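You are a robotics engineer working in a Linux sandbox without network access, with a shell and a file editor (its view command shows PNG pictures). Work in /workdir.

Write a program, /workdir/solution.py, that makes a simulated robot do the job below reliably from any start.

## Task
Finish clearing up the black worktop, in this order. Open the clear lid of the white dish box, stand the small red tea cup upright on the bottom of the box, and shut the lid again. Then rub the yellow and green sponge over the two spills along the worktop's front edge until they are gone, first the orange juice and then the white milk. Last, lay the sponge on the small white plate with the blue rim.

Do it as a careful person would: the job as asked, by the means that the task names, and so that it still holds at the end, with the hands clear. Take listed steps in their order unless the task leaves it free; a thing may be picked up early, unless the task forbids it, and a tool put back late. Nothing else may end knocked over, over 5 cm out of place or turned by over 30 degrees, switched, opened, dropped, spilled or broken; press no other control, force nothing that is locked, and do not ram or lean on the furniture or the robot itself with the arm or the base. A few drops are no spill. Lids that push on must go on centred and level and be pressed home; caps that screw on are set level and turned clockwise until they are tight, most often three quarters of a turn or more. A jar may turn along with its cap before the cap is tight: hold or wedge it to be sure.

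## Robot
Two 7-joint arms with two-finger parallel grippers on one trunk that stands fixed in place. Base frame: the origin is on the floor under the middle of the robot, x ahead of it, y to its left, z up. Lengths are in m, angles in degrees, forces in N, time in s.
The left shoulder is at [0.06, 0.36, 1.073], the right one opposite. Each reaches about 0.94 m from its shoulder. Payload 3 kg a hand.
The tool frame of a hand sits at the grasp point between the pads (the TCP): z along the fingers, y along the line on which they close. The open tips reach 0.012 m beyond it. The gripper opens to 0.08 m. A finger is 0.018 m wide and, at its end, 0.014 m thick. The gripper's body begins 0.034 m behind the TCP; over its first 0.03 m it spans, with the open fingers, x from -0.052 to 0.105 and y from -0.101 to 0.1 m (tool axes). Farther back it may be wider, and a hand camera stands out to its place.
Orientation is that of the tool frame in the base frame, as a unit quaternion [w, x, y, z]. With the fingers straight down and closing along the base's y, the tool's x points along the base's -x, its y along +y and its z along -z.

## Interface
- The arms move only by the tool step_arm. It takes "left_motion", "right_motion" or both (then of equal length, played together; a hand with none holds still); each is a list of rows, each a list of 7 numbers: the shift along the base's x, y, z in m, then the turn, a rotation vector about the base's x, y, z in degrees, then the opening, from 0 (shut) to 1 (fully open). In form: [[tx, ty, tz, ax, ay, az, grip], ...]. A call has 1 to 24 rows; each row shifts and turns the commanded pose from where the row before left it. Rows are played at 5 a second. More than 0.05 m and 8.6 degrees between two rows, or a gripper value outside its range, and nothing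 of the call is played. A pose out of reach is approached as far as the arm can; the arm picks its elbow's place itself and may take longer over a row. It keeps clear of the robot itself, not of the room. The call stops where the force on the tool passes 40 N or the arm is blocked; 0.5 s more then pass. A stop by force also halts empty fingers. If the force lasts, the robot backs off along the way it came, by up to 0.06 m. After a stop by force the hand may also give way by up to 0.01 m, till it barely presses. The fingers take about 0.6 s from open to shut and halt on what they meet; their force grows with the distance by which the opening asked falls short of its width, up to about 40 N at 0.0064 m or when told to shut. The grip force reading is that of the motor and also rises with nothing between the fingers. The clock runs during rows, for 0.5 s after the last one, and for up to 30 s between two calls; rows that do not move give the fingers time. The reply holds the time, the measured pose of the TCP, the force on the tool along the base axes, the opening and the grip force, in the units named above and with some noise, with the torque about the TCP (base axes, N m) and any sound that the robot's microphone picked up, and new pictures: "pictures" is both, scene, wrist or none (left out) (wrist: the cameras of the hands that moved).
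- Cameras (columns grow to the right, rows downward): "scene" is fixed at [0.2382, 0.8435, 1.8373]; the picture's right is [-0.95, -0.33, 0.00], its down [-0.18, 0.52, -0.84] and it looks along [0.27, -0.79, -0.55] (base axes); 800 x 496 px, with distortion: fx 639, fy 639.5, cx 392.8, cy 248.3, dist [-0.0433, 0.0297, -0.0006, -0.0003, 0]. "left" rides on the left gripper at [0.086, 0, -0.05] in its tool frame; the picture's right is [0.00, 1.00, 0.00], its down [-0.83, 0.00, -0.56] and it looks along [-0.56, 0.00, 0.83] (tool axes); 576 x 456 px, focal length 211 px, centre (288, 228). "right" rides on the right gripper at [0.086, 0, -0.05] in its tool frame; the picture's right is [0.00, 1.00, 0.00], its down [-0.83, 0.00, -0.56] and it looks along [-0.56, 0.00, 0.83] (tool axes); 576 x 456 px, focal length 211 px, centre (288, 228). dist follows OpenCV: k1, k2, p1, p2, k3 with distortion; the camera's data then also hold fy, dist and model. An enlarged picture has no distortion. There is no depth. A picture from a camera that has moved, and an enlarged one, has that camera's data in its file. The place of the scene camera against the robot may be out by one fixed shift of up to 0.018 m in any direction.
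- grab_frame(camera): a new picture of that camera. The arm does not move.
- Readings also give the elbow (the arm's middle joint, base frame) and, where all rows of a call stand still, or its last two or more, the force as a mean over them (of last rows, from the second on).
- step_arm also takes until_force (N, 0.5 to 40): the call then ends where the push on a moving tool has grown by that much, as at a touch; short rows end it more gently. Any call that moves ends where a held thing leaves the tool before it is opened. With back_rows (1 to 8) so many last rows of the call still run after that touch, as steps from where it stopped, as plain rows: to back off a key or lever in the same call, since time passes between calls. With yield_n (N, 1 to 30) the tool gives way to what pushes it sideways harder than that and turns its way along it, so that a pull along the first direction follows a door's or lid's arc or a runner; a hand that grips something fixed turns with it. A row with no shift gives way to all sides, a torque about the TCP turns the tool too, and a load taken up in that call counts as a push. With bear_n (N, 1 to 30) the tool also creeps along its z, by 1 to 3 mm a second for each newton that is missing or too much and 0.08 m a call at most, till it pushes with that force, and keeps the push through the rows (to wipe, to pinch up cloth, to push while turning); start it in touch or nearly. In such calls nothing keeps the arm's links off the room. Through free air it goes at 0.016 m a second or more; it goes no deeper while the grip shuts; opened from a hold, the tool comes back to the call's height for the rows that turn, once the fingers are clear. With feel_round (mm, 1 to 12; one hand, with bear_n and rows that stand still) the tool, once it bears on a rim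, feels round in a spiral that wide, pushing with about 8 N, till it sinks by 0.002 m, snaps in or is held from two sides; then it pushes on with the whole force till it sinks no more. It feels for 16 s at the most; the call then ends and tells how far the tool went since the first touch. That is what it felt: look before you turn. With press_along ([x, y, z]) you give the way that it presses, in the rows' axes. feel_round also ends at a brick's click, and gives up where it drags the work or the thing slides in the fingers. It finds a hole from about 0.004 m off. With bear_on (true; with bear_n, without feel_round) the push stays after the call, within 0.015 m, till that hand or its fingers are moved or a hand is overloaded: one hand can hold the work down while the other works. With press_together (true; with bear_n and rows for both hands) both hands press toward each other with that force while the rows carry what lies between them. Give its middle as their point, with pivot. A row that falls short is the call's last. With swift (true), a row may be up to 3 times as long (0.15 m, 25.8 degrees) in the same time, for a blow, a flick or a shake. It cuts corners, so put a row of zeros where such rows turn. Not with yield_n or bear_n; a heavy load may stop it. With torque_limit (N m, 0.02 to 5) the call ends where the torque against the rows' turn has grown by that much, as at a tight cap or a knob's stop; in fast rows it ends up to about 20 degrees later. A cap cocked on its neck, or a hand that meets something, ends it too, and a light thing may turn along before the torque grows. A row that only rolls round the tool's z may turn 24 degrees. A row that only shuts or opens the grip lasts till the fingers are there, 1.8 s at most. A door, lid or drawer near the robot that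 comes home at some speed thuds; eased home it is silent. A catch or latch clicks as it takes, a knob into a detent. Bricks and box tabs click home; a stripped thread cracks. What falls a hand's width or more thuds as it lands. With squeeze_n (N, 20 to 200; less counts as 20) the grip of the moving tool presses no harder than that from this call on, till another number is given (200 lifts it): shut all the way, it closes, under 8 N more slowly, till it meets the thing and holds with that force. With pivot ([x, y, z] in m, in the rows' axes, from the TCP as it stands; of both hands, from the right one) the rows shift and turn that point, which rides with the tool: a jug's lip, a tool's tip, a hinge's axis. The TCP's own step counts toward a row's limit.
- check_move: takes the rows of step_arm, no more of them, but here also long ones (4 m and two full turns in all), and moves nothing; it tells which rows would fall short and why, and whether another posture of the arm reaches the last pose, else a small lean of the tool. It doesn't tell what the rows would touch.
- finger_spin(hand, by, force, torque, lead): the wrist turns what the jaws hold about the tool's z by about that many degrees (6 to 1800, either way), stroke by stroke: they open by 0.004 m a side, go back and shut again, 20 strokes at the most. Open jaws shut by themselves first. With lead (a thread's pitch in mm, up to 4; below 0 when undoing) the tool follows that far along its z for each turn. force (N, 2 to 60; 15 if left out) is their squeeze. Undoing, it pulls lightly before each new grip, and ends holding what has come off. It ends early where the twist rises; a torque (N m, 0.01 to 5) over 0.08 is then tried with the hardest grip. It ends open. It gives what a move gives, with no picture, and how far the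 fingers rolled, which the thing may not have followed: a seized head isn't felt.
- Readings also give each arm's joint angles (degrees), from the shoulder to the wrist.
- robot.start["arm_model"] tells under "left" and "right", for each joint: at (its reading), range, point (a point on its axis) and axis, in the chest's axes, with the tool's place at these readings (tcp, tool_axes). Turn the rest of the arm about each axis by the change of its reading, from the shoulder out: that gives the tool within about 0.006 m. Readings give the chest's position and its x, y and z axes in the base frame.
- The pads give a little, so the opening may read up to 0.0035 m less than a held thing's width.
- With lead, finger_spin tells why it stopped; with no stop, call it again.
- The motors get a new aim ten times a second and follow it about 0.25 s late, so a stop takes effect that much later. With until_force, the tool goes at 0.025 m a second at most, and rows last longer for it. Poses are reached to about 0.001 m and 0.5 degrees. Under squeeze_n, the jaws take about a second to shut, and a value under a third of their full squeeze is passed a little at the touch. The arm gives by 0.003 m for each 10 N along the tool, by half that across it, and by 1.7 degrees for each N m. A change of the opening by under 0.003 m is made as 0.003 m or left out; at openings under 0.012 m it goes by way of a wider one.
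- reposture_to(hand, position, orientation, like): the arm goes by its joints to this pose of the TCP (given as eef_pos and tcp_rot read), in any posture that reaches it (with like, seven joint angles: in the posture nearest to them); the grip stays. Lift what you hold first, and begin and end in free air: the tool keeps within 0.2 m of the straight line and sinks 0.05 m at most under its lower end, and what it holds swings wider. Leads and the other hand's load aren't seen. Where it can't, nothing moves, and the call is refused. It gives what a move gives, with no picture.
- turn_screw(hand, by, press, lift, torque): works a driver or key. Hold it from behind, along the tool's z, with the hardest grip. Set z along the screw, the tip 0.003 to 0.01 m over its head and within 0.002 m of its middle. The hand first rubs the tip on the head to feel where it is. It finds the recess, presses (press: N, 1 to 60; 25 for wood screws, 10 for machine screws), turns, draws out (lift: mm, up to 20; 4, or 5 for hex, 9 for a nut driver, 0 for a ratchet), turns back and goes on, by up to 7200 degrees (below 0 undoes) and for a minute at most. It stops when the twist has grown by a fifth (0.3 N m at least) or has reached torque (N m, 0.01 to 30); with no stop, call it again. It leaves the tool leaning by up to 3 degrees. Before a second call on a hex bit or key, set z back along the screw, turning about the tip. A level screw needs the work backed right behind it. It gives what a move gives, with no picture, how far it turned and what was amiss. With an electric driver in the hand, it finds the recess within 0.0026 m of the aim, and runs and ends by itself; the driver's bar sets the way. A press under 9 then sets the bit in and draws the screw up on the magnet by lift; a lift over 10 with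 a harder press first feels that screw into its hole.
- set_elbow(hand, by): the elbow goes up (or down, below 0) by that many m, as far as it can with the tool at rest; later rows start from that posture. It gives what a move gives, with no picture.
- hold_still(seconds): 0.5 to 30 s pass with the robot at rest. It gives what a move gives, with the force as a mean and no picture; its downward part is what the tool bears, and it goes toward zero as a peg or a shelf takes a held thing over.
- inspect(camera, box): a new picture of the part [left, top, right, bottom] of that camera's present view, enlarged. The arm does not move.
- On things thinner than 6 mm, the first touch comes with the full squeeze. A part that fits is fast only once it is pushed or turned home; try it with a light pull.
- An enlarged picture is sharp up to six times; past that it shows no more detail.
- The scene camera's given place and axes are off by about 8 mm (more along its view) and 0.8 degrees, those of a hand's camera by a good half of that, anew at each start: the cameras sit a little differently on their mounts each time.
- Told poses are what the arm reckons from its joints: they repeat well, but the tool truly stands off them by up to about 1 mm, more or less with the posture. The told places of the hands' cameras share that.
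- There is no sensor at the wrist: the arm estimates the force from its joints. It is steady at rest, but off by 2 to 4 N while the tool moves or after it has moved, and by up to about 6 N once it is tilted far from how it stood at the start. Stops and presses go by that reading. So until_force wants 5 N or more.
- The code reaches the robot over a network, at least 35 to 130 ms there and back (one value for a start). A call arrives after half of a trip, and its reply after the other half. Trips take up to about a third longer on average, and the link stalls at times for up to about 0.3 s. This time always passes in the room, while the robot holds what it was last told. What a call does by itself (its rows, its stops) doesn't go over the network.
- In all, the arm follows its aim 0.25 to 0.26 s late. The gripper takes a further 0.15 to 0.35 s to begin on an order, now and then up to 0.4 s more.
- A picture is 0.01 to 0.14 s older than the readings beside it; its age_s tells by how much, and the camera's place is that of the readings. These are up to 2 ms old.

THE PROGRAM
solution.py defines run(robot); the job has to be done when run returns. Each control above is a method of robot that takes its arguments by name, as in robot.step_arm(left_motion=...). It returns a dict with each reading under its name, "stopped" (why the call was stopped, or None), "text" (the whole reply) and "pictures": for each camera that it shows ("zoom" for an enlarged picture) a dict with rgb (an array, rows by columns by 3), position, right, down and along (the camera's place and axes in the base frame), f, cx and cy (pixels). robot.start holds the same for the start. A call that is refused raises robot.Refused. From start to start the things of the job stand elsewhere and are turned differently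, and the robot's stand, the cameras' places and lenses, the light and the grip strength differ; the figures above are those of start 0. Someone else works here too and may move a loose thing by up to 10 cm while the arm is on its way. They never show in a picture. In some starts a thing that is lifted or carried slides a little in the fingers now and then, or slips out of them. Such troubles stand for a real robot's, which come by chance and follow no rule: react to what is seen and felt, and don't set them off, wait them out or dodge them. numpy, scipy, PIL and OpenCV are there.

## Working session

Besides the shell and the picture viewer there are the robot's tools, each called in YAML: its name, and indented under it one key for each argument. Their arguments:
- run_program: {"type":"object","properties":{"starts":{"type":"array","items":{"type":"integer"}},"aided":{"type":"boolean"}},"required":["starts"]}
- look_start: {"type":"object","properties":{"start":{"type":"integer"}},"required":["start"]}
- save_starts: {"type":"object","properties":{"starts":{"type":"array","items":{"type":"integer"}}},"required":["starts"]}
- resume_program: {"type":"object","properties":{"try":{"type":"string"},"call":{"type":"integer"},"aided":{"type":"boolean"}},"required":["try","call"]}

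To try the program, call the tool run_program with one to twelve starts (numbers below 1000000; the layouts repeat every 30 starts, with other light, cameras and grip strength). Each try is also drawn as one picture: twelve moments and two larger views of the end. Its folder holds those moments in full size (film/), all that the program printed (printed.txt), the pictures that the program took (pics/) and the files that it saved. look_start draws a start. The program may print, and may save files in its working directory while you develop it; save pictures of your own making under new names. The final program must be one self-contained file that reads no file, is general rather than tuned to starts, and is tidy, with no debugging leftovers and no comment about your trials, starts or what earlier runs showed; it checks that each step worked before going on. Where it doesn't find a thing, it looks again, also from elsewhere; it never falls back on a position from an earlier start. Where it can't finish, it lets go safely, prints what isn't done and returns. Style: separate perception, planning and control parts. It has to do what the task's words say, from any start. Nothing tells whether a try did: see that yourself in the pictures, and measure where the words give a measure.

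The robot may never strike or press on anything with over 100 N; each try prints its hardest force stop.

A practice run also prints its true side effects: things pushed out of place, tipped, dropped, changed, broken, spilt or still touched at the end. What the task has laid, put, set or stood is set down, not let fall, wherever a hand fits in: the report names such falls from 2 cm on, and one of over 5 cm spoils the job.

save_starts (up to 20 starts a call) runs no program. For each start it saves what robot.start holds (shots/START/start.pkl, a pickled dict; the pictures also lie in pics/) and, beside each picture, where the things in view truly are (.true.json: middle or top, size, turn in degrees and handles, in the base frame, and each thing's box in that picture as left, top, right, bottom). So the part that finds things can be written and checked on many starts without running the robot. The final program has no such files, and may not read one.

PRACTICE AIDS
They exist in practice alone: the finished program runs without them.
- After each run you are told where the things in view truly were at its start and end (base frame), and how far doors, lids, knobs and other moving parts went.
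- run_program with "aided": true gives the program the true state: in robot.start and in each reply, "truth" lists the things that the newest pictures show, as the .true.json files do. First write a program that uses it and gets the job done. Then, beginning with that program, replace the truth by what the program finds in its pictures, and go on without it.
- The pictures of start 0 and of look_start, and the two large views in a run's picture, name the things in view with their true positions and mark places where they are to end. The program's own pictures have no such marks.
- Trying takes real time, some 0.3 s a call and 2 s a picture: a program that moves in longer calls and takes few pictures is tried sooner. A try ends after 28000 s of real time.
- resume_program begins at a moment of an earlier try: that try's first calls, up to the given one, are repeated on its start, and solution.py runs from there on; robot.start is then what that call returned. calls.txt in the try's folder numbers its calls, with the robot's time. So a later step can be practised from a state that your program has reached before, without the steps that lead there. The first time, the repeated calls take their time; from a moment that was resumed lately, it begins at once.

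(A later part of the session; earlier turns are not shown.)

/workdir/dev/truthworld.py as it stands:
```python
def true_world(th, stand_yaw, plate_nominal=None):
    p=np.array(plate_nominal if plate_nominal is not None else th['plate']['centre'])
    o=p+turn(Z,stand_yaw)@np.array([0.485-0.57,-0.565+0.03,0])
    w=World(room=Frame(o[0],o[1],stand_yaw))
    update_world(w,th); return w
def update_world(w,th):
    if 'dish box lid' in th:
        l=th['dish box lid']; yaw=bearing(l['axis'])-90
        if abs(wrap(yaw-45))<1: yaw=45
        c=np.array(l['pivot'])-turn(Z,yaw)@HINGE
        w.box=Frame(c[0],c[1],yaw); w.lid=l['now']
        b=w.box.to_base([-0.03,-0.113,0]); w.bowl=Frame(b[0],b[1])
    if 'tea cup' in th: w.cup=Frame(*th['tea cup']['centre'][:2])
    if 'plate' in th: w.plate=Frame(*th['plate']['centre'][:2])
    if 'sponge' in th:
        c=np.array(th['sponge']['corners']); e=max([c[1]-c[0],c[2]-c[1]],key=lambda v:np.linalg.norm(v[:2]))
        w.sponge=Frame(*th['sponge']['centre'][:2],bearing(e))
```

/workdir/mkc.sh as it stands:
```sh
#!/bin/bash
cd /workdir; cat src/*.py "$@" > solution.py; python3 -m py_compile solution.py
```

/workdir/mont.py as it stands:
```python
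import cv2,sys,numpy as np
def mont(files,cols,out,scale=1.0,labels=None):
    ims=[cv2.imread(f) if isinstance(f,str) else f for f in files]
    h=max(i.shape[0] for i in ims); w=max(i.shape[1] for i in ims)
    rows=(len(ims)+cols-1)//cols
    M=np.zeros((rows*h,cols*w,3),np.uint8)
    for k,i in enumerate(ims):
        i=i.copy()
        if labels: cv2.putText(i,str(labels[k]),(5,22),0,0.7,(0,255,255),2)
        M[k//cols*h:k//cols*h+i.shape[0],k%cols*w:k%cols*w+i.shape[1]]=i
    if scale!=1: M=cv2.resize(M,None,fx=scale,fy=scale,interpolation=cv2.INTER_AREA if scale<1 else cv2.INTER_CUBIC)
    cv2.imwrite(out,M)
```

```bash
cd /workdir && cat src/40_job.py; cat off.py
```

```text
class Mover:
    """Brings the hands to where a step begins, and out of trouble. One arm works while the other one rests."""

    def __init__(self, arms, world):
        self.arms, self.world = arms, world
        for arm in arms:
            room = Space(world, self.other(arm).spheres(RESTS[0])).clearance(arm.chain, RESTS)
            arm.rest = RESTS[room.clip(max=0.06).argmax()]

    def other(self, arm):
        return self.arms[self.arms[0] is arm]

    def space(self, arm, opening=None, touch=(), **changes):
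        other = self.other(arm)
        return Space(replace(self.world, **changes), other.spheres(other.rest),
                     arm.width if opening is None else opening, touch, arm.load)

    def park(self, arm):
        if np.abs(arm.joints - arm.rest).max() > 5:
            other = self.other(arm)
            arm.take_posture(arm.rest, Space(self.world, other.spheres(other.joints), arm.width, load=arm.load))

    def begin(self, arm, options, spaces, what, least=0.0):
        """Choose among the ways to do a step, and bring the hand to the first pose of the chosen one."""
        self.park(self.other(arm))
        free = self.space(arm)
        best = best_options(arm.chain, options, spaces, arm.joints, least=least)
        if arm.holds:  # a load stays low and level if the arm can carry it there without a change of posture
            routed = [replace(o, poses=route + o.poses, cost=o.cost + 0.1 * i)
                      for o in sorted(options, key=lambda o: o.cost)[:60]
                      for i, route in enumerate(carry_routes(arm.aim, o.poses[0], self.world.room))]
            level = best_options(arm.chain, routed, [free] * 3 + spaces, arm.joints, reposture=False, least=least)
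            if level and (not best or level[0].cost < best[0].cost + 3):
                arm.go(level[0].poses[:4])
                arm.aim = arm.pose
                return replace(level[0], poses=level[0].poses[3:])
        if not best:
            raise NoWay(f"the {arm.name} arm has no way to {what}")
        return self.enter(arm, best[0])

    def enter(self, arm, option):
        self.park(self.other(arm))
        arm.take_posture(option.posture, self.space(arm))
        arm.go(option.poses[:1])
        arm.aim = arm.pose
        return option

    def look(self, arm, target, distance, avoid=()):
        """A view of a place, taken from none of the camera places in `avoid`."""
        space = self.space(arm)
        options = look_options(target, self.world.room.yaw, distance, space, 26.0 if arm.holds else 8.0, avoid)
        self.begin(arm, options, [space], "look", 0.005)
        return arm.view()

    def retreat(self, arm):
        """Draw a hand out of a tight place by the straight way that has most room."""
        space = self.space(arm)

        def room(poses):
            return space.hand_room(*map(np.array, zip(*poses)))

        arm.aim = arm.pose
        if room([arm.pose])[0] < 0.015:
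            way = max(retreat_options(arm.pose, self.world.room), key=lambda poses: room(poses).clip(max=0.03).sum())
            arm.move(way[-1:], 0.005, until_force=20)


# ======================================================================================
# The job
# ======================================================================================

def first_sight(robot, arms):
    """The kitchen as the hands' cameras show it from where they start, or from a little elsewhere."""
    views = [arm.camera.view(robot.start["pictures"][arm.name], arm.width) for arm in arms]
    for shift in (-0.08 * X, -0.05 * Z, None):
        room = find_room(views)
        box = room and find_box(views, room)
        if box:
            world = World(room, box, find_lid(views, box) or 0.0, plate=find_plate(views, room))
            for name, find in (("cup", find_cup), ("sponge", find_sponge)):
                seen = [sighting for view in views if (sighting := find(view, world))]
                setattr(world, name, min(seen, key=lambda s: s.error).place if seen else None)
            return world
        if shift is not None:
            for arm in arms:
                arm.move(shifted([arm.aim], shift))
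            views = [arm.view() for arm in arms]
    raise Failure("the worktop and the dish box were not found")


class Job:
    def __init__(self, robot):
        readings = dict(robot.start)
        self.arms = [Arm(robot, name, readings) for name in HANDS]
        self.world = first_sight(robot, self.arms)
        self.mover = Mover(self.arms, self.world)
        front = self.world.box.origin - RIM_HALF[0] * self.world.room.axes[:, 0]
        self.arm = min(self.arms, key=lambda arm: np.linalg.norm(arm.chain.shoulder - front))
        self.survey_bias = np.zeros(3)  # what a close look at the box adds to a look from afar
        self.cup_stance = "upright"

    # ---- trying again

    def persist(self, step, *args, tries=6):
        """Do a step; where it goes wrong, get the hands clear and begin it anew."""
        for left in reversed(range(tries)):
            try:
                return step(*args)
            except Failure as failure:
                self.note(failure)
                self.recover()
                if not left:
                    raise

    def note(self, failure):
        pass

    def recover(self):
        for arm in self.arms:
            if arm.holds:
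                arm.wait(1.5)
                if not arm.grips():
                    setattr(self.world, arm.holds, Frame(*arm.pose[0][:2]))
                    arm.holds = None
            self.mover.retreat(arm)

    def check_hold(self):
        if not self.arm.grips():
            raise Failure(f"the {self.arm.holds} is not in the hand")

    # ---- looking

    def survey(self):
        """See where the box is and how far its lid is open."""
        arm, world, eyes = self.arm, self.world, []
        if not arm.holds:
            arm.set_fingers(MAX_OPENING)
        for _ in range(3):
            self.mover.begin(arm, survey_options(world.box, world.room.yaw, eyes), [self.mover.space(arm)],
                             "see the box", 0.005)
            view = arm.view()
            eyes.append(view.place)
            world.room = refine_room([view], world.room)
            for locate in (lambda: refine_box([view], world.box), lambda: find_box([view], world.room)):
                box = locate()
                lid = box and find_lid([view], box)
                if lid is not None:
                    world.box, world.lid = box.moved(self.survey_bias), lid
                    return view
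        raise Failure("the box and its lid were not made out")

    def seek(self, what, find, near, distance=0.24):
        """Look for a thing where it was last seen, then from elsewhere and all over the worktop."""
        world, eyes = self.world, []
        places = [(near.origin, distance), (near.origin, 0.36)] if near else []
        places += [(world.room.to_base([x, y, 0]), 0.36) for x, y in ((0.07, 0.3), (0.3, 0.55), (0.1, 0.7), (0.1, 0.0))]
        for place, distance in places + [(world.box.origin, 0.36)]:
            try:
                view = self.mover.look(self.arm, at_height(place, TOP + 0.02), distance, eyes)
            except NoWay:
                continue
            eyes.append(view.place)
            found = find(view)
            if found:
                return found
        raise Failure(f"the {what} was not found")

    def confirm(self, arm, name, tolerance):
        """Look at the cup or the sponge again from close by. Gives its shift; more than a little ends the step."""
        world, view = self.world, arm.view()
        was, seen = getattr(world, name), {"cup": find_cup, "sponge": find_sponge}[name](view, world)
        if not seen:
            raise Failure(f"the {name} is no longer where it was")
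        turned = wrap(seen.place.yaw - was.yaw, 180) if name == "sponge" else 0.0
        now = Frame(seen.place.x, seen.place.y, was.yaw + turned)
        setattr(world, name, now)
        if now.distance(was) > tolerance or abs(turned) > 8:
            raise Failure(f"the {name} has moved")
        return now.origin - was.origin

    # ---- the lid

    def swing_lid(self, end):
        """Lift the lid by its tab, or press it down by its tab, with the shut fingertips."""
        arm, world, mover = self.arm, self.world, self.mover
        start = 0.0 if world.lid < LID_SHUT < end else world.lid
        arm.set_fingers(0.0)
        angles = [start] + [angle for angle, _, _ in lid_stages(start, end)] + [end]
        spaces = [mover.space(arm, touch=("lid", "rim"), lid=angle) for angle in angles]
        style = mover.begin(arm, lid_options(world.box, start, end), spaces, "swing the lid", -0.003).note
        view = arm.view()
        if start:
            start = find_lid([view], world.box, start + np.arange(-4.0, 4.1)) or start
        else:
            box = refine_box([view], world.box)
            if not box or box.distance(world.box) > 0.012:
                raise Failure("the box has moved")
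            ahead = box.axes[:, 0]
            shift = ahead * (ahead @ (box.origin - world.box.origin))
            world.box, self.survey_bias = world.box.moved(shift), self.survey_bias + shift
        poses = lid_poses(world.box, start, end, style)
        arm.go(poses[:2], 0.02)
        arm.go(poses[2:-3], 0.012)
        arm.go(poses[-3:-2], 0.005)
        world.lid = end
        arm.go(poses[-2:], 0.02)

    def open_lid(self):
        self.survey()
        if self.world.lid < LID_WIDE:
            self.swing_lid(LID_OPEN)
            self.survey()
        if self.world.lid < LID_WIDE:
            raise Failure("the lid did not stay open")

    def shut_lid(self):
        self.survey()
        if self.world.lid > LID_SHUT:
            self.swing_lid(0.0)
            self.survey()
        if self.world.lid > LID_SHUT:
            raise Failure("the lid did not shut")

    # ---- the cup

    def take_cup(self):
        arm, world, mover = self.arm, self.world, self.mover
        arm.set_fingers(MAX_OPENING)
        world.bowl = find_bowl(mover.look(arm, world.box.to_base([-0.02, 0, BOX_FLOOR]), 0.36), world.box)
        seen = self.seek("tea cup", lambda view: find_cup(view, world), world.cup)
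        world.cup = seen.place
        if seen.stance != "upright":
            raise Failure("the cup is " + seen.stance)
        spaces = [mover.space(arm, touch=("cup",))] * 3 + [mover.space(arm, 0.055, cup=None)] * 2
        option = mover.begin(arm, cup_pick_options(world.cup, world.room.yaw), spaces, "take the cup")
        poses = shifted(option.poses, self.confirm(arm, "cup", 0.01))
        arm.go(poses[1:2], 0.02)
        arm.feel_way(poses[2])
        self.confirm(arm, "cup", 0.008)
        arm.set_fingers(0.0, squeeze_n=20)
        if not 0.044 < arm.width < 0.062:
            arm.set_fingers(MAX_OPENING)
            raise Failure("the fingers missed the cup")
        arm.holds, arm.grip_pitch, world.cup = "cup", option.note[1], None
        arm.go(poses[3:], 0.02)

    def stow_cup(self):
        arm, world, mover = self.arm, self.world, self.mover
        if not arm.holds:
            self.take_cup()
        self.check_hold()
        spaces = [mover.space(arm, MAX_OPENING, ("worktop",))] * 2
        over, down = mover.begin(arm, cup_place_options(world.box, world.bowl, arm.grip_pitch), spaces,
                                 "put the cup down").poses
        self.check_hold()
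        arm.view()
        if abs(arm.touch_down(down)) > 0.012:
            arm.go([over], 0.02)
            raise Failure("the cup did not meet the bottom of the box")
        arm.set_fingers(MAX_OPENING)
        arm.holds, world.cup = None, Frame(*down[0][:2])
        arm.go([over], 0.025)
        seen = find_cup(arm.view(), world) or self.seek("tea cup", lambda view: find_cup(view, world), world.cup)
        world.cup = seen.place
        if seen.stance != "upright" or (np.abs(world.box.to_local(seen.place.origin)[:2]) > BOX_FOOT).any():
            raise Failure("the cup does not stand in the box")

    # ---- the sponge

    def slide_sponge(self):
        """Slide the sponge under two fingertips to where the hand has room to take it."""
        world, mover = self.world, self.mover
        bare = mover.space(self.arm, MAX_OPENING, ("worktop",), sponge=None)
        wet = np.concatenate([np.zeros((0, 3)), *world.spills.values()])
        goals = handy_goals(self.arm.chain, world.sponge, slide_goals(world.sponge, world.room, bare, wet), bare,
                            self.arm.joints)
        choices = []
        for arm in self.arms:
            facing = bearing(world.sponge.origin - arm.chain.shoulder)
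            options = [replace(o, cost=o.cost + cost + (arm is not self.arm))
                       for goal, cost in goals for o in slide_options(world.sponge, goal, facing)]
            spaces = ([mover.space(arm, DRAG_OPENING, ("sponge", "worktop"))] * 3
                      + [mover.space(arm, DRAG_OPENING, ("worktop",), sponge=None)] * 3)
            choices += [(arm, o) for o in best_options(arm.chain, options, spaces, arm.joints, count=1)]
        if not choices:
            raise NoWay("no hand can bring the sponge within reach")
        arm, option = min(choices, key=lambda choice: choice[1].cost)
        arm.set_fingers(DRAG_OPENING)
        mover.enter(arm, option)
        first = shifted(option.poses[:3], self.confirm(arm, "sponge", 0.01))
        arm.go(first[1:2], 0.02)
        arm.go(first[2:], 0.006)
        arm.go(option.poses[3:5], 0.015)
        world.sponge = option.note
        arm.go(option.poses[5:], 0.02)
        self.confirm(arm, "sponge", 0.03)
        arm.set_fingers(MAX_OPENING)

    def take_sponge(self):
        arm, world, mover = self.arm, self.world, self.mover
        arm.set_fingers(MAX_OPENING)
        world.sponge = self.seek("sponge", lambda view: find_sponge(view, world), world.sponge, 0.28).place
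        for slides in range(4):
            options = sponge_pick_options(world.sponge)
            spaces = [mover.space(arm, MAX_OPENING, ("sponge", "worktop"))] * 5
            if slides == 3 or best_options(arm.chain, options, spaces, arm.joints, least=0.004):
                break
            self.slide_sponge()
        option = mover.begin(arm, options, spaces, "take the sponge")
        poses = shifted(option.poses, self.confirm(arm, "sponge", 0.008))
        arm.go(poses[1:2], 0.02)
        arm.feel_way(poses[2])
        arm.set_fingers(SPONGE_SQUEEZED)
        if not arm.grips():
            arm.set_fingers(MAX_OPENING)
            raise Failure("the fingers missed the sponge")
        arm.holds, arm.grip_pitch, world.sponge = "sponge", option.note[1], None
        arm.go(poses[3:], 0.02)

    def hold_sponge(self):
        if not self.arm.holds:
            self.take_sponge()
        self.check_hold()

    def see_spills(self):
        world = self.world
        view = self.survey()
        world.plate = find_plate([view], world.room) or world.plate
        for name in SPILLS:
            found = find_spill(view, world, name)
            world.spills[name] = found if found is not None else self.seek(
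                name, lambda view: (spill := find_spill(view, world, name)) is not None and [spill], None)[0]

    def spill_left(self, name):
        """Points of a spill that are still wet, as seen from two places."""
        arm, world, views = self.arm, self.world, []
        for _ in range(2):
            views.append(self.mover.look(arm, world.spills[name].mean(0), 0.22, [view.place for view in views]))
            plate = find_plate(views[-1:], world.room)
            if plate and (not world.plate or plate.distance(world.plate) > 0.008):
                world.plate = plate
        return find_rest(views, world, name)

    def rub(self, name, wet):
        arm, world = self.arm, self.world
        space = self.mover.space(arm, touch=("worktop",))
        options = wipe_options(wet, world.room, space, arm.grip_pitch)
        poses = self.mover.begin(arm, options, [space] * 16, f"wipe up the {name}").poses
        height = arm.touch_down(poses[1])
        self.check_hold()
        arm.go([raised(pose, height) for pose in poses[2:-1]], 0.02)
        arm.go(poses[-1:], 0.02)
        arm.wait(DRYING_TIME)

    def wipe(self, name):
        self.hold_sponge()
        for rubs in range(5):
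            wet = self.spill_left(name)
            if len(wet) < 4:
                return
            if rubs < 4:
                self.rub(name, wet)
        raise Failure(f"some of the {name} is left")

    def lay_sponge(self):
        arm, world, mover = self.arm, self.world, self.mover
        self.hold_sponge()
        world.plate = self.seek("plate", lambda view: find_plate([view], world.room), world.plate, 0.22)
        spaces = [mover.space(arm, 0.075, ("plate", "worktop"))] * 3
        options = sponge_place_options(world.plate, world.room.yaw, arm.grip_pitch)
        poses = mover.begin(arm, options, spaces, "lay the sponge down").poses
        plate = find_plate([arm.view()], world.room) or world.plate
        if plate.distance(world.plate) > 0.01:
            world.plate = plate
            raise Failure("the plate has moved")
        arm.go(poses[1:2], 0.02)
        height = arm.touch_down(poses[2])
        arm.go([raised(poses[2], height + 0.003)], 0.005)
        arm.set_fingers(0.075)
        arm.holds, world.sponge = None, Frame(*poses[2][0][:2], bearing(poses[2][1][:, 0]))
        arm.go(poses[1::-1], 0.02)
        view = self.survey()
        plate, seen = find_plate([view], world.room), find_sponge(view, world)
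        world.plate, world.sponge = plate or world.plate, seen and seen.place
        if not seen or seen.place.distance(world.plate) > 0.035:
            raise Failure("the sponge does not lie on the plate")

    def steps(self):
        return [("open the lid", self.open_lid), ("stand the cup in the box", self.stow_cup),
                ("shut the lid", self.shut_lid), ("find the spills", self.see_spills),
                *[(f"wipe up the {name}", lambda name=name: self.wipe(name)) for name in SPILLS],
                ("lay the sponge on the plate", self.lay_sponge)]
"""offline helpers: load the solution's parts and a start"""
import glob,pickle,json,time
for _f in sorted(glob.glob('/workdir/src/*.py')): exec(compile(open(_f).read(),_f,'exec'))
exec(open('/workdir/dev/truthworld.py').read())
from mont import mont
np.set_printoptions(precision=3,suppress=True,linewidth=200)
def truth(s):
    th={}
    for c in ['scene','right','left']:
        for t in json.load(open(f'/workdir/shots/{s}/pics/000_{c}.true.json'))['things']: th.setdefault(t['name'],t)
    return th
def start(s): return pickle.load(open(f'/workdir/shots/{s}/start.pkl','rb'))
def tworld(s): return true_world(truth(s),45 if s%30 in (3,8,19,21) else 0,[0.52,0.02,0.831] if s%30==27 else None)
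def chains(st): return {h:Chain(st['arm_model'][h],np.array(st['chest position'])) for h in HANDS}
def loadpic(f):
    p=json.load(open(f[:-3]+'json')); p={k:(np.array(v) if isinstance(v,list) else v) for k,v in p.items()}
    p['rgb']=cv2.imread(f)[:,:,::-1].copy(); return p
def parked(ch,h):
    c,r=ch[h].body(np.array([-10,-35,0,95,0,120,-10.])); return c[0],r
def runviews(run):
    """views of a collecting run, with tag, truth and true world"""
    d=pickle.load(open(f'/workdir/runs/{run}/views.pkl','rb')); st=d['start']
    cams={h:Camera(st['pictures'][h],0.08) for h in HANDS}; out=[]
    for e in d['log']:
        v=cams[e['hand']].view(e['pic'],e['width']); v.tag=e['tag']; v.e=e; v.world=World(room=Frame(*e['room'])); update_world(v.world,e['truth']); out.append(v)
    return out
def startviews(n):
    st=start(n); return [Camera(st['pictures'][h],0.08).view(st['pictures'][h],0.08) for h in HANDS]
def bgr(v): return v.rgb.clip(0,255).astype(np.uint8)[:,:,::-1].copy()
def overlay(v,pts,box=None,k=3,col=(0,0,255)):
    im=bgr(v); x0,y0,x1,y1=box or (0,0,576,456)
    im=cv2.resize((255*(im[y0:y1,x0:x1]/255.)**0.7).astype(np.uint8),None,fx=k,fy=k,interpolation=cv2.INTER_CUBIC)
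    for p in v.project(np.asarray(pts).reshape(-1,3)):
        if np.abs(p).max()<2000: cv2.circle(im,(int(round((p[0]-x0+.5)*k-.5)),int(round((p[1]-y0+.5)*k-.5))),1,col,-1)
    return im
def allviews(f='v/V.pkl'):
    out=[]
    for d in pickle.load(open('/workdir/'+f,'rb')):
        v=View.__new__(View); v.__dict__=d; out.append(v)
    return out
def spyviews(run):
    d=pickle.load(open(glob.glob(f'/workdir/runs/{run}*/views.pkl')[0],'rb')); st=d['start']
    cams={h:Camera(st['pictures'][h],0.08) for h in HANDS}; out=[]
    for e in d['log']:
        v=cams[e['hand']].view(e['pic'],e['width'],sponge_shape(e['pitch']) if e['holds']=='sponge' else ()); v.tag=e['tag']; v.e=e
        v.world=e['world'] and World(**{k:Frame(*x) if isinstance(x,tuple) else x for k,x in e['world'].items()}); out.append(v)
    return out
def stripim(v,w):
    bare,wet=wet_strip(v,w); px=v.project(w.room.to_base(STRIP)); rgb=np.stack([sample(v.rgb[...,c],px) for c in (2,1,0)],-1)
    im=(255*(rgb/255).clip(0,1)**0.7).astype(np.uint8); im[~bare]//=3
    for n,c in zip(SPILLS,((0,0,255),(255,255,0))): cv2.drawContours(im,cv2.findContours(wet[n].astype(np.uint8),cv2.RETR_LIST,cv2.CHAIN_APPROX_NONE)[0],-1,c,1)
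    return im
```

```bash
cd /workdir && ./mkc.sh dev/spy.py
```

```text
(no output)
```

run_program:
  starts: [1,2,4,5,6,7,8,10]
  aided: true

```text
start 1: the program ran to its end; ended at 276 s after 151 calls; force stops 0; side effects: none; picture: runs/023_start1/film.png
truly, at the start (base frame, m): dish box lid middle [0.687, -0.285, 1.081], turned to -0.0 degrees (shut 0.0, open 80.0); tea cup middle [0.418, -0.244, 0.842], turned -9.0 degrees; dish box top [0.69, -0.285, 0.825], turned -90.0 degrees; sponge middle [0.687, 0.009, 0.836]; plate middle [0.47, 0.02, 0.831], turned -90.0 degrees; cooker hood fan switch middle [0.502, 0.195, 1.559], slid to -0.0 (shut 0.0, open 0.014); cooker hood light switch middle [0.502, 0.235, 1.559], slid to -0.0 (shut 0.0, open 0.014)
truly, at the end (base frame, m): dish box lid middle [0.687, -0.285, 1.081], turned to -0.0 degrees (shut 0.0, open 80.0); tea cup middle [0.71, -0.243, 0.847], turned -24.0 degrees; dish box top [0.69, -0.285, 0.825], turned -90.0 degrees; sponge middle [0.472, 0.02, 0.844]; plate middle [0.47, 0.02, 0.831], turned -90.0 degrees
truly, parts that move: dish box lid turns from 0 (shut) to 80 (open) degrees: -0 at the start, -0 to 76.5 on the way, -0 at the end; cooker hood fan switch slides from 0 (shut) to 14 (open) mm: -0 at the start, -0 to -0 on the way, -0 at the end; cooker hood light switch slides from 0 (shut) to 14 (open) mm: -0 at the start, -0 to -0 on the way, -0 at the end; cooker hood grease filter turns from 0 (shut) to 80 (open) degrees: 0 at the start, 0 to 0 on the way, 0 at the end; dish cupboard door turns from 0 (shut) to 88 (open) degrees: 0 at the start, 0 to 0 on the way, 0 at the end; bowl cupboard door turns from 0 (shut) to 92 (open) degrees: 0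 at the start, 0 to 0 on the way, 0 at the end; gas hob right knob turns from 0 (shut) to 160 (open) degrees: 0 at the start, 0 to 0 on the way, 0 at the end
done, cpu 22

start 2: the program ran to its end; ended at 283 s after 149 calls; force stops 0; side effects: none; picture: runs/023_start2/film.png
truly, at the start (base frame, m): dish box lid middle [0.687, -0.335, 1.081], turned to -0.0 degrees (shut 0.0, open 80.0); tea cup middle [0.462, -0.306, 0.842], turned 2.0 degrees; dish box top [0.69, -0.335, 0.825], turned -90.0 degrees; sponge middle [0.661, -0.051, 0.836]; plate middle [0.47, -0.03, 0.831], turned -90.0 degrees; cooker hood fan switch middle [0.502, 0.145, 1.559], slid to -0.0 (shut 0.0, open 0.014); cooker hood light switch middle [0.502, 0.185, 1.559], slid to -0.0 (shut 0.0, open 0.014)
truly, at the end (base frame, m): dish box lid middle [0.687, -0.335, 1.081], turned to -0.0 degrees (shut 0.0, open 80.0); tea cup middle [0.709, -0.299, 0.847], turned -73.0 degrees; dish box top [0.69, -0.335, 0.825], turned -90.0 degrees; sponge middle [0.471, -0.03, 0.844]; plate middle [0.47, -0.03, 0.831], turned -90.0 degrees
truly, parts that move: dish box lid turns from 0 (shut) to 80 (open) degrees: -0 at the start, -0 to 76.1 on the way, -0 at the end; cooker hood fan switch slides from 0 (shut) to 14 (open) mm: -0 at the start, -0 to -0 on the way, -0 at the end; cooker hood light switch slides from 0 (shut) to 14 (open) mm: -0 at the start, -0 to -0 on the way, -0 at the end; cooker hood grease filter turns from 0 (shut) to 80 (open) degrees: 0 at the start, 0 to 0 on the way, 0 at the end; dish cupboard door turns from 0 (shut) to 88 (open) degrees: 0 at the start, 0 to 0 on the way, 0 at the end; bowl cupboard door turns from 0 (shut) to 92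 (open) degrees: 0 at the start, 0 to 0 on the way, 0 at the end; gas hob right knob turns from 0 (shut) to 160 (open) degrees: 0 at the start, 0 to 0 on the way, 0 at the end; gas hob left knob turns from 0 (shut) to 160 (open) degrees: 0 at the start, 0 to 0 on the way, 0 at the end
done, cpu 24

start 4: the program ran to its end; ended at 263 s after 143 calls; force stops 0; side effects: none; picture: runs/023_start4/film.png
truly, at the start (base frame, m): dish box lid middle [0.687, -0.285, 1.081], turned to -0.0 degrees (shut 0.0, open 80.0); tea cup middle [0.449, -0.24, 0.842], turned -90.0 degrees; dish box top [0.69, -0.285, 0.825], turned -90.0 degrees; sponge middle [0.748, 0.027, 0.836]; plate middle [0.47, 0.02, 0.831], turned -90.0 degrees; cooker hood fan switch middle [0.502, 0.195, 1.559], slid to -0.0 (shut 0.0, open 0.014); cooker hood light switch middle [0.502, 0.235, 1.559], slid to -0.0 (shut 0.0, open 0.014)
truly, at the end (base frame, m): dish box lid middle [0.687, -0.285, 1.081], turned to -0.0 degrees (shut 0.0, open 80.0); tea cup middle [0.711, -0.245, 0.847], turned -150.0 degrees; dish box top [0.69, -0.285, 0.825], turned -90.0 degrees; sponge middle [0.471, 0.021, 0.844]; plate middle [0.47, 0.02, 0.831], turned -90.0 degrees
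truly, parts that move: dish box lid turns from 0 (shut) to 80 (open) degrees: -0 at the start, -0 to 76.6 on the way, -0 at the end; cooker hood fan switch slides from 0 (shut) to 14 (open) mm: -0 at the start, -0 to -0 on the way, -0 at the end; cooker hood light switch slides from 0 (shut) to 14 (open) mm: -0 at the start, -0 to -0 on the way, -0 at the end; dish cupboard door turns from 0 (shut) to 88 (open) degrees: 0 at the start, 0 to 0 on the way, 0 at the end; bowl cupboard door turns from 0 (shut) to 92 (open) degrees: 0 at the start, 0 to 0 on the way, 0 at the end; gas hob right knob turns from 0 (shut) to 160 (open) degrees: 0 at the start, 0 to 0 on the way, 0 at the end
done, cpu 23

start 5: the program ran to its end; ended at 276 s after 150 calls; force stops 0; side effects: none; picture: runs/023_start5/film.png
truly, at the start (base frame, m): dish box lid middle [0.737, -0.335, 1.081], turned to -0.0 degrees (shut 0.0, open 80.0); tea cup middle [0.526, -0.296, 0.842], turned -89.0 degrees; dish box top [0.74, -0.335, 0.825], turned -90.0 degrees; sponge middle [0.712, -0.017, 0.836]; plate middle [0.52, -0.03, 0.831], turned -90.0 degrees; cooker hood fan switch middle [0.552, 0.145, 1.559], slid to -0.0 (shut 0.0, open 0.014); cooker hood light switch middle [0.552, 0.185, 1.559], slid to -0.0 (shut 0.0, open 0.014)
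truly, at the end (base frame, m): dish box lid middle [0.737, -0.335, 1.081], turned to -0.0 degrees (shut 0.0, open 80.0); tea cup middle [0.779, -0.296, 0.847], turned -148.0 degrees; dish box top [0.74, -0.335, 0.825], turned -90.0 degrees; sponge middle [0.519, -0.031, 0.844]; plate middle [0.52, -0.03, 0.831], turned -90.0 degrees
truly, parts that move: dish box lid turns from 0 (shut) to 80 (open) degrees: -0 at the start, -0 to 76.1 on the way, -0 at the end; cooker hood fan switch slides from 0 (shut) to 14 (open) mm: -0 at the start, -0 to -0 on the way, -0 at the end; cooker hood light switch slides from 0 (shut) to 14 (open) mm: -0 at the start, -0 to -0 on the way, -0 at the end; cooker hood grease filter turns from 0 (shut) to 80 (open) degrees: 0 at the start, 0 to 0 on the way, 0 at the end; dish cupboard door turns from 0 (shut) to 88 (open) degrees: 0 at the start, 0 to 0 on the way, 0 at the end; bowl cupboard door turns from 0 (shut) to 92 (open) degrees: 0 at the start, 0 to 0 on the way, 0 at the end; gas hob right knob turns from 0 (shut) to 160 (open) degrees: 0 at the start, 0 to 0 on the way, 0 at the end
done, cpu 23

start 6: the program ran to its end; ended at 280 s after 155 calls; force stops 0; side effects: none; picture: runs/023_start6/film.png
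truly, at the start (base frame, m): dish box lid middle [0.687, -0.285, 1.081], turned to -0.0 degrees (shut 0.0, open 80.0); tea cup middle [0.449, -0.24, 0.842], turned -90.0 degrees; dish box top [0.69, -0.285, 0.825], turned -90.0 degrees; sponge middle [0.592, 0.043, 0.836]; plate middle [0.47, 0.02, 0.831], turned -90.0 degrees
truly, at the end (base frame, m): dish box lid middle [0.687, -0.285, 1.081], turned to -0.0 degrees (shut 0.0, open 80.0); tea cup middle [0.731, -0.206, 0.847], turned -60.0 degrees; dish box top [0.69, -0.285, 0.825], turned -90.0 degrees; sponge middle [0.471, 0.02, 0.844]; plate middle [0.47, 0.02, 0.831], turned -90.0 degrees
truly, parts that move: dish box lid turns from 0 (shut) to 80 (open) degrees: -0 at the start, -0 to 76.6 on the way, -0 at the end; dish cupboard door turns from 0 (shut) to 88 (open) degrees: 0 at the start, 0 to 0 on the way, 0 at the end; bowl cupboard door turns from 0 (shut) to 92 (open) degrees: 0 at the start, 0 to 0 on the way, 0 at the end; gas hob right knob turns from 0 (shut) to 160 (open) degrees: 0 at the start, 0 to 0 on the way, 0 at the end
138.3 retry: the sponge has moved
done, cpu 22

start 7: the program ran to its end; ended at 280 s after 177 calls; force stops 0; side effects: none; picture: runs/023_start7/film.png
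truly, at the start (base frame, m): dish box lid middle [0.687, -0.335, 1.081], turned to -0.0 degrees (shut 0.0, open 80.0); tea cup middle [0.449, -0.29, 0.842], turned -90.0 degrees; dish box top [0.69, -0.335, 0.825], turned -90.0 degrees; sponge middle [0.648, -0.001, 0.836]; plate middle [0.47, -0.03, 0.831], turned -90.0 degrees
truly, at the end (base frame, m): dish box lid middle [0.689, -0.335, 1.081], turned to -0.0 degrees (shut 0.0, open 80.0); tea cup middle [0.714, -0.292, 0.847], turned -165.0 degrees; dish box top [0.692, -0.335, 0.825], turned -90.0 degrees; sponge middle [0.648, -0.001, 0.836]; plate middle [0.47, -0.03, 0.831], turned -90.0 degrees; gas hob right knob middle [0.515, 0.285, 0.88], turned to 0.0 degrees (shut 0.0, open 160.0); dish box middle [0.692, -0.335, 0.904], turned -90.0 degrees
truly, parts that move: dish box lid turns from 0 (shut) to 80 (open) degrees: -0 at the start, -0 to 76.5 on the way, -0 at the end; dish cupboard door turns from 0 (shut) to 88 (open) degrees: 0 at the start, 0 to 0 on the way, 0 at the end; bowl cupboard door turns from 0 (shut) to 92 (open) degrees: 0 at the start, 0 to 0 on the way, 0 at the end; gas hob right knob turns from 0 (shut) to 160 (open) degrees: 0 at the start, 0 to 0 on the way, 0 at the end
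137.0 retry: the right hand met something: stopped in row 7 (right hand): the force on the tool changed by as much as was asked; the 
165.1 retry: the right hand met something: stopped in row 7 (right hand): the force on the tool changed by as much as was asked; the 
193.4 retry: the right hand met something: stopped in row 7 (right hand): the force on the tool changed by as much as was asked; the 
221.2 retry: the right hand met something: stopped in row 7 (right hand): the force on the tool changed by as much as was asked; the 
248.3 retry: the right hand met something: stopped in row 7 (right hand): the force on the tool changed by as much as was asked; the 
276.3 retry: the right hand met something: stopped in row 7 (right hand): the force on the tool changed by as much as was asked; the 
FAILED wipe up the orange juice the right hand met something: stopped in row 7 (right hand): the force on the tool changed by as much as was asked; the commanded pose now lies on the row's line, as far along as the tool got

start 8: the program ran to its end; ended at 280 s after 150 calls; force stops 1, the hardest at 40 N; side effects: none; picture: runs/023_start8/film.png
truly, at the start (base frame, m): dish box lid middle [0.758, 0.355, 1.081], turned to -0.0 degrees (shut 0.0, open 80.0); tea cup middle [0.56, 0.243, 0.842], turned 127.0 degrees; dish box top [0.76, 0.357, 0.825], turned -45.0 degrees; sponge middle [0.483, 0.548, 0.836]; plate middle [0.389, 0.417, 0.831], turned -45.0 degrees
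truly, at the end (base frame, m): dish box lid middle [0.761, 0.357, 1.081], turned to -0.0 degrees (shut 0.0, open 80.0); tea cup middle [0.75, 0.403, 0.847], turned 68.0 degrees; dish box top [0.763, 0.359, 0.825], turned -45.0 degrees; sponge middle [0.389, 0.418, 0.843]; plate middle [0.389, 0.417, 0.831], turned -45.0 degrees; sink tap spout middle [0.557, -0.869, 1.097], turned to 0.0 degrees (shut -5.0, open 90.0)
truly, parts that move: dish box lid turns from 0 (shut) to 80 (open) degrees: -0 at the start, -0 to 76.7 on the way, -0 at the end; dish cupboard door turns from 0 (shut) to 88 (open) degrees: 0 at the start, 0 to 0 on the way, 0 at the end; bowl cupboard door turns from 0 (shut) to 92 (open) degrees: 0 at the start, 0 to 0 on the way, 0 at the end; gas hob right knob turns from 0 (shut) to 160 (open) degrees: 0 at the start, 0 to 0 on the way, 0 at the end; sink tap spout turns from -5 (shut) to 90 (open) degrees: 0 at the start, 0 to 0 on the way, 0 at the end
25.7 STOP step_arm stopped in row 4 (left hand): the force on the tool passed its limit at 40 N (the readings are from after the 
25.7 retry: the left hand did not arrive: stopped in row 4 (left hand): the force on the tool passed its limit at 40 N (the readings
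done, cpu 25

start 10: the program ran to its end; ended at 127 s after 86 calls; force stops 0; side effects: none; picture: runs/023_start10/film.png
truly, at the start (base frame, m): dish box lid middle [0.787, -0.335, 1.081], turned to -0.0 degrees (shut 0.0, open 80.0); tea cup middle [0.515, -0.28, 0.842], turned -81.0 degrees; dish box top [0.79, -0.335, 0.825], turned -90.0 degrees; sponge middle [0.767, -0.033, 0.836]; plate middle [0.57, -0.03, 0.831], turned -90.0 degrees; cooker hood fan switch middle [0.602, 0.145, 1.559], slid to -0.0 (shut 0.0, open 0.014); cooker hood light switch middle [0.602, 0.185, 1.559], slid to -0.0 (shut 0.0, open 0.014)
truly, at the end (base frame, m): dish box lid middle [0.998, -0.336, 1.159], turned to 76.6 degrees (shut 0.0, open 80.0); tea cup middle [0.819, -0.292, 0.847], turned -150.0 degrees; dish box top [0.793, -0.335, 0.825], turned -90.0 degrees; sponge middle [0.767, -0.033, 0.836]; plate middle [0.57, -0.03, 0.831], turned -90.0 degrees
truly, parts that move: dish box lid turns from 0 (shut) to 80 (open) degrees: -0 at the start, -0 to 76.6 on the way, 76.6 at the end; cooker hood fan switch slides from 0 (shut) to 14 (open) mm: -0 at the start, -0 to -0 on the way, -0 at the end; cooker hood light switch slides from 0 (shut) to 14 (open) mm: -0 at the start, -0 to -0 on the way, -0 at the end; dish cupboard door turns from 0 (shut) to 88 (open) degrees: 0 at the start, 0 to 0 on the way, 0 at the end; bowl cupboard door turns from 0 (shut) to 92 (open) degrees: 0 at the start, 0 to 0 on the way, 0 at the end
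20.6 retry: the box has moved
97.5 retry: the right arm has no way to swing the lid
103.2 retry: the right arm has no way to swing the lid
109.0 retry: the right arm has no way to swing the lid
115.1 retry: the right arm has no way to swing the lid
120.8 retry: the right arm has no way to swing the lid
126.5 retry: the right arm has no way to swing the lid
FAILED shut the lid the right arm has no way to swing the lid
```

```bash
cd /workdir && cut -c1-260 runs/023_start7/log.txt | sed -n 95,150p
```

```text
STEP find the spills
69 114.7 step_arm right {} [0.4007, -0.3321, 1.3054] F [-0.5, -0.2, 0.3] w 0.0801 0.1 q [4.5, -46.2, 0.6, 129.1, -0.9, 81.1, 5.2]  {}
70 115.5 reposture_to right {} [0.4001, -0.3294, 1.3052] F [-0.8, 0.0, 0.4] w 0.0801 0.0 q [4.6, -46.2, 0.8, 129.2, -0.8, 81.1, 5.4]  {}
71 116.2 step_arm right {} [0.4001, -0.3295, 1.3053] F [-0.7, 0.0, 0.4] w 0.0801 0.1 q [4.6, -46.2, 0.8, 129.2, -0.8, 81.1, 5.4]  {}
   view 12 survey<see_spills
       refine_box Frame(x=0.6930785642004964, y=-0.3307556076722945, yaw=-0.21822682997410547)
       find_lid 0.844917651555801
       find_plate Frame(x=0.4720722880866942, y=-0.02838284785310068, yaw=-0.2006776228068656)
       find_spill 1765
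       find_spill 2143
STEP wipe up the orange juice
73 117.4 step_arm right {} [0.4001, -0.3295, 1.3053] F [-0.7, 0.0, 0.5] w 0.0801 0.2 q [4.6, -46.2, 0.8, 129.2, -0.8, 81.1, 5.4]  {}
74 120.3 reposture_to right {} [0.5126, 0.07, 1.2762] F [-0.2, -0.6, -0.1] w 0.0801 0.0 q [22.9, -3.9, 19.0, 101.6, 6.4, 55.9, 31.9]  {}
75 122.8 reposture_to right {} [0.6522, 0.0023, 1.0451] F [-0.6, -1.9, -0.6] w 0.0801 0.0 q [30.5, 34.3, -0.8, 71.4, 5.6, 83.0, 28.8]  {}
76 123.6 step_arm right {} [0.6522, 0.0023, 1.0451] F [-0.1, -1.7, -0.7] w 0.0801 0.1 q [30.5, 34.3, -0.8, 71.4, 5.6, 83.0, 28.8]  {}
   view 13 look<seek
       find_sponge Sighting(place=Frame(x=0.6492942041153212, y=0.0016411717365192816, yaw=25.332891643626553), stance='flat', error=0.0016404980438808096)
78 126.0 reposture_to right {} [0.6266, 0.098, 1.0477] F [0.3, -0.8, 0.4] w 0.0801 0.1 q [28.3, 36.4, 11.2, 70.2, 5.7, 75.0, -17.0]  {}
79 127.8 reposture_to right {} [0.5889, 0.1869, 1.069] F [0.2, -0.9, 0.4] w 0.0801 0.0 q [26.1, 38.5, 23.4, 69.1, 5.0, 67.0, -62.3]  {}
80 129.6 reposture_to right {} [0.6181, 0.1319, 1.0099] F [0.2, -1.3, -0.1] w 0.0801 0.1 q [26.7, 41.2, 17.2, 69.3, 2.5, 70.8, -99.4]  {}
81 131.3 reposture_to right {} [0.6405, 0.0713, 0.9597] F [-0.5, -0.7, 0.0] w 0.0801 0.0 q [29.7, 43.3, 7.3, 69.8, 3.2, 74.4, -137.7]  {}
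82 132.9 reposture_to right {} [0.6581, 0.0059, 0.9201] F [-0.3, 0.2, 0.5] w 0.0801 0.0 q [31.4, 45.6, -0.6, 70.2, 2.1, 78.1, -175.2]  {}
83 133.6 step_arm right {} [0.658, 0.0059, 0.9198] F [-0.5, 0.1, 0.9] w 0.0801 0.1 q [31.4, 45.6, -0.6, 70.3, 2.1, 78.0, -175.0]  {}
   view 14 confirm<take_sponge
       find_sponge Sighting(place=Frame(x=0.6503270255518865, y=0.0016820231224431365, yaw=24.513902275431327), stance='flat', error=0.0014066915477739933)
85 134.9 step_arm right {} [0.6505, 0.0018, 0.8713] F [-1.0, -0.7, 1.0] w 0.0801 0.1 q [31.3, 47.1, -0.1, 75.0, 1.3, 71.8, -174.7]  {}
86 137.0 step_arm right {'until_force': 10} [0.6503, 0.0018, 0.8497] F [1.4, -0.8, 2.0] w 0.0798 0.2 q [30.9, 48.9, 0.4, 75.2, 1.1, 69.7, -174.7] stopped in row 7 (right hand): the force on the tool changed by as much as was asked; the commanded pose now lies 
RETRY the right hand met something: stopped in row 7 (right hand): the force on the tool changed by as much as was asked; the commanded pose now lies on the row's line, as far along as the tool got
87 140.6 step_arm right {'until_force': 20} [0.6652, 0.009, 0.9161] F [-0.5, -0.7, 0.4] w 0.0801 0.0 q [30.4, 47.9, 1.1, 66.8, 0.3, 79.2, -174.2]  {}
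88 141.6 step_arm right {} [0.6652, 0.0091, 0.9165] F [-0.7, -0.8, 0.9] w 0.0801 0.1 q [30.4, 48.0, 1.1, 66.7, 0.4, 79.3, -174.2]  {}
89 143.7 reposture_to right {} [0.6405, 0.0832, 0.9827] F [0.2, -0.2, 0.4] w 0.0801 0.1 q [24.7, 44.5, 11.6, 66.3, 12.9, 77.5, -129.9]  {}
90 145.4 reposture_to right {} [0.6432, 0.0635, 0.9957] F [-0.2, 0.0, 1.6] w 0.0801 0.2 q [25.8, 41.8, 9.0, 67.9, 10.9, 78.8, -89.8]  {}
91 147.1 reposture_to right {} [0.6458, 0.044, 1.01] F [0.6, -1.6, -0.5] w 0.0801 0.0 q [28.4, 39.3, 4.4, 69.0, 9.7, 80.4, -50.4]  {}
92 148.7 reposture_to right {} [0.6475, 0.0232, 1.0268] F [-0.1, 0.8, -0.1] w 0.0801 0.1 q [29.8, 36.2, 1.3, 71.3, 8.1, 81.1, -11.1]  {}
93 150.4 reposture_to right {} [0.6484, 0.0018, 1.0453] F [0.5, -0.7, 0.5] w 0.0801 0.1 q [31.0, 33.8, -1.2, 72.3, 5.9, 83.1, 28.9]  {}
94 151.2 step_arm right {} [0.6486, 0.0019, 1.0455] F [0.6, -0.5, 0.3] w 0.0801 0.0 q [30.9, 33.8, -1.2, 72.2, 5.9, 83.1, 28.7]  {}
   view 15 look<seek
       find_sponge Sighting(place=Frame(x=0.6495816013013543, y=0.0016947622361739793, yaw=25.436769446181277), stance='flat', error=0.0016863944934678247)
96 153.5 reposture_to right {} [0.628, 0.0453, 1.0651] F [0.7, -0.3, -0.2] w 0.0801 0.0 q [32.6, 32.0, 3.0, 72.8, 1.4, 80.6, -13.1]  {}
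97 155.2 reposture_to right {} [0.6052, 0.0875, 1.0869] F [0.6, -0.7, -0.8] w 0.0801 0.1 q [35.4, 30.8, 5.3, 72.2, -2.0, 79.2, -55.3]  {}
98 157.0 reposture_to right {} [0.5766, 0.1296, 1.108] F [0.1, -0.1, 0.4] w 0.0801 0.0 q [37.9, 29.0, 8.4, 73.0, -6.1, 76.5, -97.0]  {}
99 158.7 reposture_to right {} [0.5442, 0.1703, 1.1317] F [0.2, -0.8, -1.1] w 0.0801 0.1 q [41.7, 27.4, 9.5, 73.1, -8.9, 74.4, -139.6]  {}
100 160.3 reposture_to right {} [0.6583, 0.0055, 0.9202] F [0.8, 0.6, 0.4] w 0.0801 0.0 q [31.3, 45.8, -0.4, 69.9, 1.7, 78.4, -175.1]  {}
101 161.0 step_arm right {} [0.6584, 0.0054, 0.9202] F [0.5, 1.2, 0.3] w 0.0801 0.0 q [31.4, 45.7, -0.5, 69.9, 1.7, 78.3, -174.9]  {}
   view 16 confirm<take_sponge
       find_sponge Sighting(place=Frame(x=0.6500147872841265, y=0.0020612152588395036, yaw=23.45182803175119), stance='flat', error=0.0016393946291033076)
103 163.1 step_arm right {} [0.6499, 0.0025, 0.8696] F [-1.0, -0.6, -0.4] w 0.0801 0.0 q [31.1, 47.1, 0.2, 75.3, 1.3, 71.3, -174.7]  {}
104 165.1 step_arm right {'until_force': 10} [0.6504, 0.003, 0.8491] F [-0.2, 0.6, 2.1] w 0.0801 0.1 q [30.6, 48.9, 0.8, 75.3, 1.1, 69.5, -174.8] stopped in row 7 (right hand): the force on the tool changed by as much as was asked; the commanded pose now lies 
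RETRY the right hand met something: stopped in row 7 (right hand): the force on the tool changed by as much as was asked; the commanded pose now lies on the row's line, as far along as the tool got
105 168.7 step_arm right {'until_force': 20} [0.6652, 0.0105, 0.9165] F [0.4, -1.7, -0.5] w 0.0801 0.0 q [30.2, 47.8, 1.5, 67.0, 0.3, 78.9, -174.2]  {}
106 170.4 step_arm right {} [0.665, 0.0102, 0.9175] F [-0.4, -1.3, -0.8] w 0.0801 0.1 q [30.2, 47.7, 1.5, 67.0, 0.3, 79.0, -174.2]  {}
107 172.7 reposture_to right {} [0.5915, 0.0947, 1.0139] F [-0.3, -0.5, 0.4] w 0.0801 0.0 q [31.6, 40.3, 8.0, 66.7, 8.4, 86.0, -132.2]  {}
108 174.4 reposture_to right {} [0.4978, 0.1572, 1.1187] F [0.5, -0.5, -0.1] w 0.0801 0.1 q [31.0, 33.0, 17.5, 66.6, 14.8, 92.8, -89.7]  {}
109 176.2 reposture_to right {} [0.3843, 0.1926, 1.2236] F [-0.9, -1.2, 0.3] w 0.0801 0.1 q [31.1, 25.3, 25.8, 67.0, 21.8, 99.0, -47.4]  {}
110 177.8 reposture_to right {} [0.5302, 0.1199, 1.1246] F [0.0, -1.3, 0.3] w 0.0801 0.1 q [30.6, 29.8, 12.9, 69.4, 13.5, 91.2, -9.0]  {}
111 179.4 reposture_to right {} [0.6488, 0.0018, 1.045] F [0.1, -0.5, -0.1] w 0.0801 0.0 q [30.6, 33.5, -0.7, 72.9, 5.5, 82.3, 29.1]  {}
```

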